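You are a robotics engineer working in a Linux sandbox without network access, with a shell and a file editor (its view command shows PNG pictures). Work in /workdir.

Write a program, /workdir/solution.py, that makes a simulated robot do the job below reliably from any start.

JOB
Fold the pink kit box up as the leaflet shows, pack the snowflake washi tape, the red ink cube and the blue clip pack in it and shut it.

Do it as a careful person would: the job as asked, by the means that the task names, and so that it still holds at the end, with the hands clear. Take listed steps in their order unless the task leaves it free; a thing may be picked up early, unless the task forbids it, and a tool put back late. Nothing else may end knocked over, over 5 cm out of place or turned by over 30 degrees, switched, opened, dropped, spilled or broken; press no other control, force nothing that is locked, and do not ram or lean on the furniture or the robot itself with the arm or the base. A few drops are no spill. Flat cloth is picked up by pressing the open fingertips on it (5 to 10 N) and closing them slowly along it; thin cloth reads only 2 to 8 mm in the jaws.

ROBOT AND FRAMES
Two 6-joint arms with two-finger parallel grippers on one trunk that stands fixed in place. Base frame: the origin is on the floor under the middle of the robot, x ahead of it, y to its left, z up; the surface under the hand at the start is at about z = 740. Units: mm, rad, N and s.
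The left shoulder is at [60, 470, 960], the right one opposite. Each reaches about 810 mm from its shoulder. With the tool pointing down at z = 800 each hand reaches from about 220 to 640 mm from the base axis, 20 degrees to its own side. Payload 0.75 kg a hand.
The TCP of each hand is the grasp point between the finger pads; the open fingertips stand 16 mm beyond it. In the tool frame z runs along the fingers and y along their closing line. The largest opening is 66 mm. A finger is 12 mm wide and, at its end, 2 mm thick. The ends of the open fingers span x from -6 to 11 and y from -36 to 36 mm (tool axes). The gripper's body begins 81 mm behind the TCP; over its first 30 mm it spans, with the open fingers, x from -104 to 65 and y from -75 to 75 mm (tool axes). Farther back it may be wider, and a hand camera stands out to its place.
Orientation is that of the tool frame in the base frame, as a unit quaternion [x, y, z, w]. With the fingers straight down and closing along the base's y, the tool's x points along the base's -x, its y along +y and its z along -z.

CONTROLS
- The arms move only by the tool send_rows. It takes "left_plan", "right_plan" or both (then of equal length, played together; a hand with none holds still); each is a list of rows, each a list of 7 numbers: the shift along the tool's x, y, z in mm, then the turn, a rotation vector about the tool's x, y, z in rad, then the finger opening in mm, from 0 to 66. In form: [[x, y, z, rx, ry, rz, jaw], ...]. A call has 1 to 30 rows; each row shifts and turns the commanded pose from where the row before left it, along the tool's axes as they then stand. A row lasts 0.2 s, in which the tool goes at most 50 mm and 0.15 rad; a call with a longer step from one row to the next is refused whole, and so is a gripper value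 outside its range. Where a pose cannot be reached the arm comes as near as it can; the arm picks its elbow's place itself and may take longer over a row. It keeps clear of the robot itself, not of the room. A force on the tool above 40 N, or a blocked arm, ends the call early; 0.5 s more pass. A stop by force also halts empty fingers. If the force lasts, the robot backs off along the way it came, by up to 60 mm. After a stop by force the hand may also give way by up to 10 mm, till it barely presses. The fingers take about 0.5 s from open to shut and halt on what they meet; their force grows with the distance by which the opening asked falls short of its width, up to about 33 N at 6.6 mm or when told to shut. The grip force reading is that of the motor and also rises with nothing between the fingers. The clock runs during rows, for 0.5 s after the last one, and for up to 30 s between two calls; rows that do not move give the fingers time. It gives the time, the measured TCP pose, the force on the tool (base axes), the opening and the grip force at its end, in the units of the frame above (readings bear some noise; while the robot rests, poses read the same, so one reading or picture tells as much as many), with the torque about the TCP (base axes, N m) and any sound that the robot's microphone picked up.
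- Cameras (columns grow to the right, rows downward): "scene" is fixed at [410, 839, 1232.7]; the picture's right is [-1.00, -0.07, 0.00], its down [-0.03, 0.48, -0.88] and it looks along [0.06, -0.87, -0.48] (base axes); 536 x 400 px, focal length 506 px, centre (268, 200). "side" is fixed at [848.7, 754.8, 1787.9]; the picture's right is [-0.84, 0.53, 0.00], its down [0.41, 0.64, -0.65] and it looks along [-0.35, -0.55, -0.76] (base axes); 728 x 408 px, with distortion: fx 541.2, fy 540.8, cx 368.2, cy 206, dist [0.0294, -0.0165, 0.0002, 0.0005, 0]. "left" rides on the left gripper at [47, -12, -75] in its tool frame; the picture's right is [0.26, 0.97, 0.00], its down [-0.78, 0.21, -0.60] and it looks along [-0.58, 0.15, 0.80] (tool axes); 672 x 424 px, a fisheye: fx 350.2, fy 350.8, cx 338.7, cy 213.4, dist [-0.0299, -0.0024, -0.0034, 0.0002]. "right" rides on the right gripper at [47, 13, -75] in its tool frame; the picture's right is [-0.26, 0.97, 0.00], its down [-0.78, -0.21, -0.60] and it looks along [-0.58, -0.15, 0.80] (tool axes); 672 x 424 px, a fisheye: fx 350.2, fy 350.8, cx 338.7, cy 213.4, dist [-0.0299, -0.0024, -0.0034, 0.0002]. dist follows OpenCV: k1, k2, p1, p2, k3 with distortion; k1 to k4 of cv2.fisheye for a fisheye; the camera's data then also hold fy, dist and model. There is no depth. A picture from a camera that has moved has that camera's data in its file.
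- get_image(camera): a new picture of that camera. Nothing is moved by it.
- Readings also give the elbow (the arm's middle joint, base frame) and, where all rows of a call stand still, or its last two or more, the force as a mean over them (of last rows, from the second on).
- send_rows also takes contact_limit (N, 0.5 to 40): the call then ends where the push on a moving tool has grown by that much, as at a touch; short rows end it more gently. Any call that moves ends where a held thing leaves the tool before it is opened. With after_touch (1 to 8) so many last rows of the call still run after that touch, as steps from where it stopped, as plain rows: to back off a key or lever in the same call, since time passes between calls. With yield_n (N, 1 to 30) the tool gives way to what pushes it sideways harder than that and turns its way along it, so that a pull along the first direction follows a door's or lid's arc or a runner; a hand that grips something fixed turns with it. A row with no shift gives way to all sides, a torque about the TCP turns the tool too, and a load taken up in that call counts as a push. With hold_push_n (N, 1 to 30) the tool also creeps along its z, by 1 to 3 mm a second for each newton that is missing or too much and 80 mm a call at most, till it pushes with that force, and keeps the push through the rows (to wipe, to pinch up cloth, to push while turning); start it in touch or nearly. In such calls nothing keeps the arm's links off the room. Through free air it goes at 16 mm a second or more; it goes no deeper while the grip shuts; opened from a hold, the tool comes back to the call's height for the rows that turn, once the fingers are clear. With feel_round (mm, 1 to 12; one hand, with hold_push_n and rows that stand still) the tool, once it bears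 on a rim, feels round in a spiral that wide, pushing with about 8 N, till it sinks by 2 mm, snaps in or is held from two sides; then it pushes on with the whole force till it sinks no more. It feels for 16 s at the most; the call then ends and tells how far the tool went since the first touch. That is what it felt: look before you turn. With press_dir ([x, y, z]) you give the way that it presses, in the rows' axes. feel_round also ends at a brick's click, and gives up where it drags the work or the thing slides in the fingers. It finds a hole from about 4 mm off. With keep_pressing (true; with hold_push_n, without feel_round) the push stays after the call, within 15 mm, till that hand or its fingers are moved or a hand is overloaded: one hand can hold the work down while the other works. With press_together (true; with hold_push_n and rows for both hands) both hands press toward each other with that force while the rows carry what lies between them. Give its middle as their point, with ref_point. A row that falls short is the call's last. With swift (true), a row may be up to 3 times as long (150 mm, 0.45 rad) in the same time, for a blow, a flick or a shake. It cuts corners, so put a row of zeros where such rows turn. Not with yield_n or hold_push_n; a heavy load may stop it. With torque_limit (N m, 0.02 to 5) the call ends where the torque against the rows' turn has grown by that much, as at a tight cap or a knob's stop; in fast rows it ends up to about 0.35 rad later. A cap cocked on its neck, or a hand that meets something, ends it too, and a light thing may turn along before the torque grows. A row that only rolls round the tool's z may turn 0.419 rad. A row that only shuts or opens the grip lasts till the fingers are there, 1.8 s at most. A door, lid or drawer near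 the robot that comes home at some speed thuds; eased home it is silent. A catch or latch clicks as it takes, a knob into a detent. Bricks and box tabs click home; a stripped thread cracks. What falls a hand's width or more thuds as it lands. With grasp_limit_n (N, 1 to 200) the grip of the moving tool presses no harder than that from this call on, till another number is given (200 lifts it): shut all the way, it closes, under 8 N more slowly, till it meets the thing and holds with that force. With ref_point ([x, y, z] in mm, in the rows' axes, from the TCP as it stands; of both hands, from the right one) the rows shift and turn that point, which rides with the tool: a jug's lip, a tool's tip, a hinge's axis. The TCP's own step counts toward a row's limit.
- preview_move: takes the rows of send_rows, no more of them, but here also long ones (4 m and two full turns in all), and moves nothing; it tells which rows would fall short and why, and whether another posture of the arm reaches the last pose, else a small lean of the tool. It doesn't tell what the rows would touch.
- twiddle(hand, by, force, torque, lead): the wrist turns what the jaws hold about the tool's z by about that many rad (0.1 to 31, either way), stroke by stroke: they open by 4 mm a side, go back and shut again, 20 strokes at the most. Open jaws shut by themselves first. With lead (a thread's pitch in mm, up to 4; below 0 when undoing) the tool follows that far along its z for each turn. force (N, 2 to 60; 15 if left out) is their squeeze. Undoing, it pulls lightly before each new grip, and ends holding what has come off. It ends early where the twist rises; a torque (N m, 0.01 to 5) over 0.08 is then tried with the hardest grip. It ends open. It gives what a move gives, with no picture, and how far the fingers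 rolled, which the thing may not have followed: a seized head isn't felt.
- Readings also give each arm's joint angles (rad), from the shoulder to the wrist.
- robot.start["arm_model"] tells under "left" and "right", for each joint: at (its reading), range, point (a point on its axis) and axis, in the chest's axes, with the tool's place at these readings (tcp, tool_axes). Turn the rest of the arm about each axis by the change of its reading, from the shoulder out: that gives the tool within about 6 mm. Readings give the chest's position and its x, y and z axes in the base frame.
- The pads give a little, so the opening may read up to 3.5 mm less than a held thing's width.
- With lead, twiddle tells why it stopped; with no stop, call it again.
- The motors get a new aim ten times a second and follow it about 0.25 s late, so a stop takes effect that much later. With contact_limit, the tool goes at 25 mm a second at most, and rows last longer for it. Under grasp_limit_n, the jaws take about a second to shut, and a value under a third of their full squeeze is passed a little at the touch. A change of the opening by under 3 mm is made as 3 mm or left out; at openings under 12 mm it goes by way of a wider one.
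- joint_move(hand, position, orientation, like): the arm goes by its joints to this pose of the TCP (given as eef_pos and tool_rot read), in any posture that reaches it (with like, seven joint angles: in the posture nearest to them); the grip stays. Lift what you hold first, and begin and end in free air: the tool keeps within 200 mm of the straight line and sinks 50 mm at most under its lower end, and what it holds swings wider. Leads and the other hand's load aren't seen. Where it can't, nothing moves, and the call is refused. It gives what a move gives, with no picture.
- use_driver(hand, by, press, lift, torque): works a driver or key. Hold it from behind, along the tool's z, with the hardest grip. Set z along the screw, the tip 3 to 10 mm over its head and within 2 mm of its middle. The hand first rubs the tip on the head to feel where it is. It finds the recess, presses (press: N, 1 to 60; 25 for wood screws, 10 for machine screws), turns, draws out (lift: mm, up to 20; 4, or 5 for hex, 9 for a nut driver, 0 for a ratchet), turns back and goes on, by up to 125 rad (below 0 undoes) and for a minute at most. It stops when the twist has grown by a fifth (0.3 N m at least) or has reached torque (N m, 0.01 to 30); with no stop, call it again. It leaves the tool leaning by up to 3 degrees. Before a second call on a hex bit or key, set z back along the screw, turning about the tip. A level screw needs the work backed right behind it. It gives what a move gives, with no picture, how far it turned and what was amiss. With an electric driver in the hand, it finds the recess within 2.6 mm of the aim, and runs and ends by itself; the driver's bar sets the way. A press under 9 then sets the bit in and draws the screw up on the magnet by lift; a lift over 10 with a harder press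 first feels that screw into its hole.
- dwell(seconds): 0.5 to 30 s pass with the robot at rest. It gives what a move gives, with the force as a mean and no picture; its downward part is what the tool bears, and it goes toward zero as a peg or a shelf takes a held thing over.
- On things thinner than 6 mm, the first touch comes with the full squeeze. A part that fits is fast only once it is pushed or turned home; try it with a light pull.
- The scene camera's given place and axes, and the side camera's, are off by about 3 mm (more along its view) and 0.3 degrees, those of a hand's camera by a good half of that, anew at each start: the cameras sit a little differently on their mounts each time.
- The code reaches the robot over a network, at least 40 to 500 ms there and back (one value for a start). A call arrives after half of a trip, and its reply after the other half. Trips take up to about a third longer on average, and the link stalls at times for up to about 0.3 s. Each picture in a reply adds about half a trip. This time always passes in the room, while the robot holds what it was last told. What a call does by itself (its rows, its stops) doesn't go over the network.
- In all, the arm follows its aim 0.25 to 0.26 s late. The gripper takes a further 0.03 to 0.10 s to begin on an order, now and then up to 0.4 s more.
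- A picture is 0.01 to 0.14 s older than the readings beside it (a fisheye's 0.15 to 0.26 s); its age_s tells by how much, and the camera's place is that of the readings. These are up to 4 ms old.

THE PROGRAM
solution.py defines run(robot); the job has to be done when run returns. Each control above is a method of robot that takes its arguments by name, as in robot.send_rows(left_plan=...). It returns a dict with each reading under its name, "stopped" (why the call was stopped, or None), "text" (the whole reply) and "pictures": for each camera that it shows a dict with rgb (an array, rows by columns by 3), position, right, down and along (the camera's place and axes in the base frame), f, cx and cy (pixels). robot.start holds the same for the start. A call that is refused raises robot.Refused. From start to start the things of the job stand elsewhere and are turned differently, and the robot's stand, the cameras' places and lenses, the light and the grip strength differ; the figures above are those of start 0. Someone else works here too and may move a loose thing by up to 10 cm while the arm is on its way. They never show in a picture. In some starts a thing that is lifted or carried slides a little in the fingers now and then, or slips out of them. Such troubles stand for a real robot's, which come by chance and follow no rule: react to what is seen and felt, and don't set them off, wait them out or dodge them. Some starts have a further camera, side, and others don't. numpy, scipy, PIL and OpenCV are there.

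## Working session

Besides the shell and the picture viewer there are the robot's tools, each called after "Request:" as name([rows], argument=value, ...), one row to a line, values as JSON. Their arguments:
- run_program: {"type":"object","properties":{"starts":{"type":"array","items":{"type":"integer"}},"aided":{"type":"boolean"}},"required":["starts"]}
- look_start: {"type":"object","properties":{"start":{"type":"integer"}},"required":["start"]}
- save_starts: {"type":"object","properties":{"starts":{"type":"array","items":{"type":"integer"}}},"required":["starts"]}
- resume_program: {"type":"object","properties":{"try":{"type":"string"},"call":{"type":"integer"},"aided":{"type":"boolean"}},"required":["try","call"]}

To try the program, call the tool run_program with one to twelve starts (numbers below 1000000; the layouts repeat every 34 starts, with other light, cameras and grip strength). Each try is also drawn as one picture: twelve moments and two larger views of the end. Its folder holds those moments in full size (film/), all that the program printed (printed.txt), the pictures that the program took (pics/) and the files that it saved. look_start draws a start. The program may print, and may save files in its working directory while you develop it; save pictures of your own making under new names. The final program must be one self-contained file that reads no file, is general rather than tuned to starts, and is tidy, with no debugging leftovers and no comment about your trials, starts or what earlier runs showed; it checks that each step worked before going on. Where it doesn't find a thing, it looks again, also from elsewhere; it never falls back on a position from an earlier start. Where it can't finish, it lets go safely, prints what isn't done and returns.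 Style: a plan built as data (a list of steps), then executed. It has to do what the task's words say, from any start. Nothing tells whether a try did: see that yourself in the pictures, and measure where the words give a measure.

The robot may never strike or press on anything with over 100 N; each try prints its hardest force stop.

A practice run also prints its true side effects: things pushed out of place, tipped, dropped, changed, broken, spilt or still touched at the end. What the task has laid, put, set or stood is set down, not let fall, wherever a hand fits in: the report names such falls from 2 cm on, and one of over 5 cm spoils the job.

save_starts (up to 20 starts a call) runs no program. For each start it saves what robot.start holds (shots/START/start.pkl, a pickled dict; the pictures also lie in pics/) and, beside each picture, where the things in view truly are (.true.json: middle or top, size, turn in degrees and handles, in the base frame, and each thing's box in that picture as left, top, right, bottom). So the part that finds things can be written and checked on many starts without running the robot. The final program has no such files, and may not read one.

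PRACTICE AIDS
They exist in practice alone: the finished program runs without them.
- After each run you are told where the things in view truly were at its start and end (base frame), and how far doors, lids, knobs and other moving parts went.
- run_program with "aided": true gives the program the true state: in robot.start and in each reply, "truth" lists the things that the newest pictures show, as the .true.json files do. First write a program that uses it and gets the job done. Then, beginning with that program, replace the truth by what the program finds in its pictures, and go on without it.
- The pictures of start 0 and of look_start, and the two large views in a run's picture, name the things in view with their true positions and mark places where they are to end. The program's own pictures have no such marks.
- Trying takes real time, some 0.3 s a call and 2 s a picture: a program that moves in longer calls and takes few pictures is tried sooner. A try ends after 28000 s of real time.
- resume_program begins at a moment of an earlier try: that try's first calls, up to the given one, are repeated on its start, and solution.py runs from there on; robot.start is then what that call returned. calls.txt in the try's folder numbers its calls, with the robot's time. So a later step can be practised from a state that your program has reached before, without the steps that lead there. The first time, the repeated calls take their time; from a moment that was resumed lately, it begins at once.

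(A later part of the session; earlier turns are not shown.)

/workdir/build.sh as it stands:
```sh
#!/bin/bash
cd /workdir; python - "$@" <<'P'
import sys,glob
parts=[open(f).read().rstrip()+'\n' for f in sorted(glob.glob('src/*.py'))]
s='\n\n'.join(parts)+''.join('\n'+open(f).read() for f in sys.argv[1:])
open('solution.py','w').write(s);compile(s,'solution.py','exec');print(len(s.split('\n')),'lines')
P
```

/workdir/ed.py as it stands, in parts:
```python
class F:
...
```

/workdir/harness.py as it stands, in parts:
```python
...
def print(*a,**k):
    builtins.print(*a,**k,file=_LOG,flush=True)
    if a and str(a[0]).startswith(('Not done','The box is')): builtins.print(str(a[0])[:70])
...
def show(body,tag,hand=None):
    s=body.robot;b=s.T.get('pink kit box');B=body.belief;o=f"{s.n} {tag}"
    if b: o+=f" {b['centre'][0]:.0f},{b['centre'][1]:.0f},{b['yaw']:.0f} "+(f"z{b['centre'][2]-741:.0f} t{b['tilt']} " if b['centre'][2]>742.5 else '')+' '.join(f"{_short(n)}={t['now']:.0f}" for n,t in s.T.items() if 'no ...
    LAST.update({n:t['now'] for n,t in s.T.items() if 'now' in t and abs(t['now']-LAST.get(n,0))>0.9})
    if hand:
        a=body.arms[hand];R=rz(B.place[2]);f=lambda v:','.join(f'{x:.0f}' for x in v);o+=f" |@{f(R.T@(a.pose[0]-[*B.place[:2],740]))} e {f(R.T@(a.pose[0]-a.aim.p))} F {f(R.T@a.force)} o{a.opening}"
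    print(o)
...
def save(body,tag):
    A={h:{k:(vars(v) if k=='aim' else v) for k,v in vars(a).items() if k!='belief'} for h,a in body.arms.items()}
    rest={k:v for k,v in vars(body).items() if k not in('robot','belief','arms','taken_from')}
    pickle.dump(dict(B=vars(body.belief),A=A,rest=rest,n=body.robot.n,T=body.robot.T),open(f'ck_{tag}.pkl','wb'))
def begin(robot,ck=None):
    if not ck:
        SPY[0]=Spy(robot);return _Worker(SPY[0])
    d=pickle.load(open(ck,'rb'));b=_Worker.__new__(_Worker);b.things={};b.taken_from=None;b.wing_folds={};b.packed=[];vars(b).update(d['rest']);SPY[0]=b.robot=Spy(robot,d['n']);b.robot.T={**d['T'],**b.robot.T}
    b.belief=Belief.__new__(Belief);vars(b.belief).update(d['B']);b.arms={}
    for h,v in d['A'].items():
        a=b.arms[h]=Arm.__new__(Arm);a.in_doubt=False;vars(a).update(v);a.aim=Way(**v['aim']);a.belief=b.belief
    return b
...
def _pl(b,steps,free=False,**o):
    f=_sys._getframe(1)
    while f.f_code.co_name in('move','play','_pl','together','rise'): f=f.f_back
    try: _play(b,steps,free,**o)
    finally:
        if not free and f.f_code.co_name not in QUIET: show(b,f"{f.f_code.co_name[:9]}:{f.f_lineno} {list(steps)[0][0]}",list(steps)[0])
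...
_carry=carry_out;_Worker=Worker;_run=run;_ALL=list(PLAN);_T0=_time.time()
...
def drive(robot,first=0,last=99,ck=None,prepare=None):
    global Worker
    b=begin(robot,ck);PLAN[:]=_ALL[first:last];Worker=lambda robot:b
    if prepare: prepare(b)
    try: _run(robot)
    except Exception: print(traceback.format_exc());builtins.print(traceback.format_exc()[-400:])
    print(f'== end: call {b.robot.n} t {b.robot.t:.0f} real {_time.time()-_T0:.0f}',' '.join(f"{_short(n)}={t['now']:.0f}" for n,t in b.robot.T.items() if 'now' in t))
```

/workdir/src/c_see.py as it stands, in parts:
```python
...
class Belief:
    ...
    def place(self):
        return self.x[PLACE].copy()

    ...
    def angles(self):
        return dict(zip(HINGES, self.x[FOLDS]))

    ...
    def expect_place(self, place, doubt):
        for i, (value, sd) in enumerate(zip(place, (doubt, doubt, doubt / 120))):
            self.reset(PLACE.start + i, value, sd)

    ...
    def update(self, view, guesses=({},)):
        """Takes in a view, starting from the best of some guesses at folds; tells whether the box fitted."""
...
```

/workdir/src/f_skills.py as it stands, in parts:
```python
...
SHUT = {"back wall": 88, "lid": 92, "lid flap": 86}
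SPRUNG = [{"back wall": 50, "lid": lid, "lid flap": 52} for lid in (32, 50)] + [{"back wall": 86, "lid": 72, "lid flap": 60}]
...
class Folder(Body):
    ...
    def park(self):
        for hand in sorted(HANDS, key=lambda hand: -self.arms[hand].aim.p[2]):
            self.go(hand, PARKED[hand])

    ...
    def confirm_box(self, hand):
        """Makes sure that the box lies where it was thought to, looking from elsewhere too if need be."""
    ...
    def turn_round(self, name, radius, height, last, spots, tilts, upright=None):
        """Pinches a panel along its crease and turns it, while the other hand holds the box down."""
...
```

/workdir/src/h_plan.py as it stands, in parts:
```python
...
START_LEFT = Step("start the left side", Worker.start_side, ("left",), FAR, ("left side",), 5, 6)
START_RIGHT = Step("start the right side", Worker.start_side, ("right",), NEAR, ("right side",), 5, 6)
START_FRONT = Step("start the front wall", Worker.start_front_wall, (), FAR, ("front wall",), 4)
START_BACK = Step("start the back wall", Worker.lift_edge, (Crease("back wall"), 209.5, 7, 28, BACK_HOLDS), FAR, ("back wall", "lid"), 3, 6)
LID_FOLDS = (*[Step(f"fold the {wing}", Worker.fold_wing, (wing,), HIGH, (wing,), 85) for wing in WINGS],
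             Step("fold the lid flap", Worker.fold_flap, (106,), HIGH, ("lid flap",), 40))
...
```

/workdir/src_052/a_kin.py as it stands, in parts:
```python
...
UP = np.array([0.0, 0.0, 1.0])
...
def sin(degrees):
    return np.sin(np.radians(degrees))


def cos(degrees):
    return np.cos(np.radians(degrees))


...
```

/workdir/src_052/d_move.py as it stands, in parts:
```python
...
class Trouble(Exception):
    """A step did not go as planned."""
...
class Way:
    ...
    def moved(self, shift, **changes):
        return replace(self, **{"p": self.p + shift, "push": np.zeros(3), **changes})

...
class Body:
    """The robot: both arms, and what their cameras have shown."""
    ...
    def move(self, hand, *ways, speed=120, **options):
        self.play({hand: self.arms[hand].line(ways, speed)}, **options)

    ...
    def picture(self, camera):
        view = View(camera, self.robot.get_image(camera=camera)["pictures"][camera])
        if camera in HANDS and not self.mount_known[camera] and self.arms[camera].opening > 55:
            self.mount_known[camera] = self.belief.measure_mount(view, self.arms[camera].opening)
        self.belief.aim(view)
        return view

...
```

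```bash
cd /workdir; python - <<'E'
from ed import F
f=F('h_')
f('''            step.skill(worker, *step.arguments)
''','''            step.skill(worker, *step.arguments)
            worker.folding = False
''')
f('tries: int = 4','tries: int = 6')
s=f.s
s=s.replace('("left side",), 5, 6)','("left side",), 5, 8)').replace('("right side",), 5, 6)','("right side",), 5, 8)').replace('("back wall", "lid"), 3, 6)','("back wall", "lid"), 3, 8)')
s=s.replace(', 70, 5, (START_LEFT,))',', 70, needs=(START_LEFT,))').replace(', 70, 5, (START_RIGHT,))',', 70, needs=(START_RIGHT,))').replace(', 30, 5, (START_FRONT,))',', 30, needs=(START_FRONT,))').replace(', 38, 5, (START_BACK,))',', 38, needs=(START_BACK,))').replace('FAR, tries=6)','FAR, tries=8)').replace('170, 5, LID_FOLDS, [SHUT] + SPRUNG)','170, needs=LID_FOLDS, guesses=[SHUT] + SPRUNG)')
open(f.p,'w').write(s)
f=F('f_')
f('''        last = self.wing_folds[name] = min(170, last + (91 - self.belief.angles[name]) / 0.68) if last else 159
        hand = self.turn_round(name, 32, 33, last, (), (30, 36))
''','''        last = min(170, last + (91 - self.belief.angles[name]) / 0.68) if last else 159
        hand = self.turn_round(name, 32, 33, last, (), (30, 36))
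        self.wing_folds[name] = last
''')
f('''        """Makes sure that the box lies where it was thought to, looking from elsewhere too if need be."""''',
'''        """Makes sure that the box lies about where it was thought to, looking from elsewhere too if need be,
        and gives the difference."""''')
f('''            raise Trouble("the box has moved")
''','''            raise Trouble("the box has moved")
        return (self.belief.place - before) * [1, 1, 0]
''')
f('''        self.confirm_box(hand)
        self.move(hand, ways[0].moved(45 * UP, jaw=40)''','''        shift = self.confirm_box(hand)
        ways = [way.moved(shift) for way in ways]
        self.move(hand, ways[0].moved(45 * UP, jaw=40)''')
E
cat > x7.py <<'E'

# ================= mischief: moves the box, interrupts skills
_carry2=carry_out;RNG=[None];TODO={};FUSE=[0]
def mischief_box(b,i):
    r=RNG[0];old=b.belief.place;a=r.uniform(0,6.3);d=r.uniform(60,100)
    goal=old+[d*np.cos(a),d*np.sin(a),r.uniform(-.3,.3)];goal[0]=np.clip(goal[0],315,425)
    print('   MISCHIEF box',i,goal-old)
    try:
        b.park();hand,t=(b.carry_tray if b.belief.angles['inner wall']>70 else b.tow)(goal);b.park();b.picture('scene');show(b,'moved')
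    except Trouble as e: print('   mischief failed',e)
    b.belief.expect_place(old,1)
_pl2=Body.play
def _pl3(b,steps,free=False,**o):
    _pl2(b,steps,free,**o)
    if FUSE[0] and b.folding:
        FUSE[0]-=1
        if not FUSE[0]:
            f=_sys._getframe(1)
            while f.f_code.co_name in('move','play','_pl','_pl3','together','rise'): f=f.f_back
            for arm in b.arms.values(): arm.sense=arm.sense*1
            print('   MISCHIEF stop in',f.f_code.co_name,f.f_lineno);raise Trouble('mischief')
Body.play=_pl3
def carry_out(b,step):
    if _sys._getframe(1).f_code.co_name!='run': return _carry(b,step)
    i=next(k for k,s in enumerate(_ALL) if s is step);save(b,i);print(f'== {i} {step.what}: call {b.robot.n} t {b.robot.t:.0f} real {_time.time()-_T0:.0f}')
    if i==1:
        r=RNG[0]=np.random.default_rng(int(b.belief.place[0]*100))
        TODO.update({int(k):'box' for k in [r.choice([4,6,18]),r.choice([22,23,24])]})
        TODO.update({int(k):'stop' for k in [r.integers(3,7),r.integers(7,11),r.integers(11,15),r.integers(15,18),r.integers(18,21)]+[24]*int(r.integers(0,2))})
        print('   TODO',TODO)
    if TODO.get(i)=='box': mischief_box(b,i)
    FUSE[0]=int(RNG[0].integers(1,{24:16,14:8}.get(i,6))) if TODO.get(i)=='stop' else 0
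    ok=_carry(b,step);show(b,'-> '+('done' if ok else 'FAILED'))
    return ok
def run(robot): drive(robot)
E
sed -i "s/in('move','play','_pl','together','rise')/in('move','play','_pl','_pl3','together','rise')/" harness.py
sed -i "s/b.taken_from=None;b.wing_folds/b.taken_from=None;b.folding=False;b.wing_folds/" harness.py
sed -n 20,50p src/h_plan.py; cat dry.py | head -60
```

```text
EARS = ["left back ear", "right back ear", "left front ear", "right front ear"]
FRONT_HOLDS, BACK_HOLDS = [(0, 20), (0, 34), (0, 48)], [(0, 0), (0, -20)]
START_LEFT = Step("start the left side", Worker.start_side, ("left",), FAR, ("left side",), 5, 8)
START_RIGHT = Step("start the right side", Worker.start_side, ("right",), NEAR, ("right side",), 5, 8)
START_FRONT = Step("start the front wall", Worker.start_front_wall, (), FAR, ("front wall",), 4)
START_BACK = Step("start the back wall", Worker.lift_edge, (Crease("back wall"), 209.5, 7, 28, BACK_HOLDS), FAR, ("back wall", "lid"), 3, 8)
LID_FOLDS = (*[Step(f"fold the {wing}", Worker.fold_wing, (wing,), HIGH, (wing,), 85) for wing in WINGS],
             Step("fold the lid flap", Worker.fold_flap, (106,), HIGH, ("lid flap",), 40))
PLAN = [
    Step("find the box", Worker.get_ready),
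    Step("slide the board aside", Worker.clear_board),
    Step("bring the box between the arms", Worker.calibrate_arms, (), FAR),
    START_LEFT,
    START_RIGHT,
    Step("fold the left side up", Worker.fold_up, ("left side", 47.3, 150, [(14, 0), (30, 0), (48, 0)]), NEAR, ("left side",), 70, needs=(START_LEFT,)),
    Step("fold the right side up", Worker.fold_up, ("right side", 47.3, 150, [(-14, 0), (-30, 0), (-48, 0)]), FAR, ("right side",), 70, needs=(START_RIGHT,)),
    *[Step(f"fold the {ear} in", Worker.fold_ear, (ear,), FAR, (ear,), 70) for ear in EARS],
    START_FRONT,
    Step("fold the front wall up", Worker.fold_up, ("front wall", 98.2, 92, FRONT_HOLDS), FAR, ("front wall",), 30, needs=(START_FRONT,)),
    Step("crease the wall top", Worker.crease_wall_top, (), FAR, ("wall top", "inner wall"), 35),
    Step("roll the inner wall over", Worker.roll_over, (), FAR, ("wall top", "inner wall"), 170, guesses=UNROLLED + [LOCKED]),
    START_BACK,
    Step("raise the back wall", Worker.fold_up, ("back wall", 209.5, 102, BACK_HOLDS), FAR, ("back wall", "lid"), 38, needs=(START_BACK,)),
    Step("fold the back wall up", Worker.stand_back_wall, (), FAR, ("back wall", "lid"), 65),
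    *LID_FOLDS,
    *[Step(f"pack the {name}", Worker.pack, (name,), FAR, tries=8) for name in GOODS],
    Step("shut the lid", Worker.shut_lid, (), HIGH, ("back wall", "lid"), 170, needs=LID_FOLDS, guesses=[SHUT] + SPRUNG),
    Step("push the box out of the board's way", Worker.push_box_clear),
    Step("slide the board back", Worker.return_board),
]
"dry run of the whole plan from true layouts: perfect arms, no pictures.  python dry.py [-n STEPS] STARTS"
from off import *
import os
N={'snowflake washi tape':'washi tape','red ink cube':'ink cube','blue clip pack':'clip pack'}
OUT=[]
def _p(*a):
    t=' '.join(map(str,a)).strip()
    if t.startswith('plan') and float(t.split()[1])>=int(os.environ.get('LIM',0)) or t.startswith('re-anchor'): return
    OUT.append(t[:90])
import builtins,off;_print=builtins.print;off.print=_p
class FakeRobot:
    class Refused(Exception): pass
def _play(b,steps,free=False,**o):
    f=sys._getframe(1)
    while f.f_code.co_name in('move','together'): f=f.f_back
    for h,ways in steps.items():
        a=b.arms[h];s=strain(h,ways)
        if s>0.03: OUT.append(f'STRAIN {h} {s:.2f} {f.f_code.co_name}:{f.f_lineno}')
        for w in ways: a.rows_to(w)
        a.q=a.q_aim.copy();a.opening=max(a.aim.jaw,30 if b.taken_from else 8.4 if f.f_code.co_name=='roll_over' else 2.0)
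    b.rows+=max(map(len,steps.values()))
def _jump(b,h,way):
    a=b.arms[h];a.q=a.q_aim=inverse(h,way.p,way.R);a.assume_command(a.q);a.aim=way
Body.play=_play;Body.jump=_jump;Body.picture=lambda b,c:None;Body.wait=lambda b,s:None;Body.look=lambda b,c,g=None:True;Worker.check_load=lambda b,n:setattr(b.arms["right"],"opening",THINGS[n].size[0]-1.5)
Belief.update=lambda B,v,g=[{}]:[B.expect_folds(g[0],1) if 'lid flap' in g[0] else 0]
class _V:
    def hide(s,p): pass
Body.picture=lambda b,c:_V()
def _fb(b,g=[{}],reach=0):
    for k,a in g[0].items(): b.belief.expect_fold(k,a,1)
    b.park()
Worker.bare_board_under=lambda b,w:True;Worker.find_box=_fb;Worker.spot=lambda b,v,n,s:True
_tow=Folder.tow
def tow(b,g):
    r=_tow(b,g);b.tows.append(b.belief.place);return r
Folder.tow=tow
def make(s):
    r=FakeRobot();r.start=shot(s);b=Worker(r);T=truth(s);b.rows=0;b.tows=[];b.belief.x[:24]=0
    a,m,c=(np.array(T[n]['centre'][:2]) for n in N);B=T['pink kit box']
    b.things={N[n]:np.array([*T[n]['centre'][:2],np.radians(T[n].get('yaw',0))]) for n in N};b.things[BOARD]=np.array([*(a+c+m)/3,np.arctan2(*(c-a)[::-1])-np.pi/2])
    b.belief.expect_place((*B['centre'][:2],np.radians(B['yaw'])),1);return b
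if __name__=='__main__':
    A=sys.argv[1:];n=len(PLAN)
    if A[0]=='-n': n=int(A[1]);A=A[2:]
    for s in map(int,A):
        b=make(s);t=time.time();o=[]
        for i,st in enumerate(PLAN[:n]):
            OUT.clear();k=len(b.tows);ok=carry_out(b,st)
            if OUT or len(b.tows)>k or not ok: o.append(f"[{i}{'' if ok else ' FAILED'}] "+(f'tows {len(b.tows)-k} ' if len(b.tows)>k else '')+'; '.join(OUT[:5]))
            if not ok: break
        _print(s,f'rows {b.rows} cpu {time.time()-t:.0f}',' '.join(o),flush=True)
```

```bash
cd /workdir; time python dry.py 3 12 30 && ./build.sh harness.py x7.py
```

```text
Traceback (most recent call last):
  File "/workdir/dry.py", line 48, in <module>
    OUT.clear();k=len(b.tows);ok=carry_out(b,st)
                                 ~~~~~~~~~^^^^^^
  File "/workdir/src/h_plan.py", line 70, in carry_out
    step.skill(worker, *step.arguments)
    ~~~~~~~~~~^^^^^^^^^^^^^^^^^^^^^^^^^
  File "/workdir/src/g_pack.py", line 19, in get_ready
    self.calibrate_arms()
    ~~~~~~~~~~~~~~~~~~~^^
  File "/workdir/src/g_pack.py", line 24, in calibrate_arms
    self.calibrate(hand)
    ~~~~~~~~~~~~~~^^^^^^
  File "/workdir/src/f_skills.py", line 277, in calibrate
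    if sum(map(self.belief.update, self.views_round(hand, self.near_part(hand)))) < 2:
       ~~~^^^^^^^^^^^^^^^^^^^^^^^^^^^^^^^^^^^^^^^^^^^^^^^^^^^^^^^^^^^^^^^^^^^^^^^
TypeError: unsupported operand type(s) for +: 'int' and 'list'

real	0m0.765s
user	0m0.600s
sys	0m0.103s
```

```bash
cd /workdir; sed -i 's/^Belief.update=lambda B,v,g=\[{}\]:\[\(.*\)\]$/Belief.update=lambda B,v,g=[{}]:bool([\1])/' dry.py; time python dry.py 3 12 30 && ./build.sh harness.py x7.py
```

```text
3 rows 3858 cpu 30 [2] tows 2  [4] tows 2  [6] tows 2 
12 rows 3963 cpu 32 [2] tows 2  [4] tows 2  [6] tows 2 STRAIN right 0.04 go:207
30 rows 3874 cpu 29 [2] tows 2  [4] tows 2  [6] tows 2 
2122 lines
real	1m32.828s
user	1m26.763s
sys	0m0.255s
```

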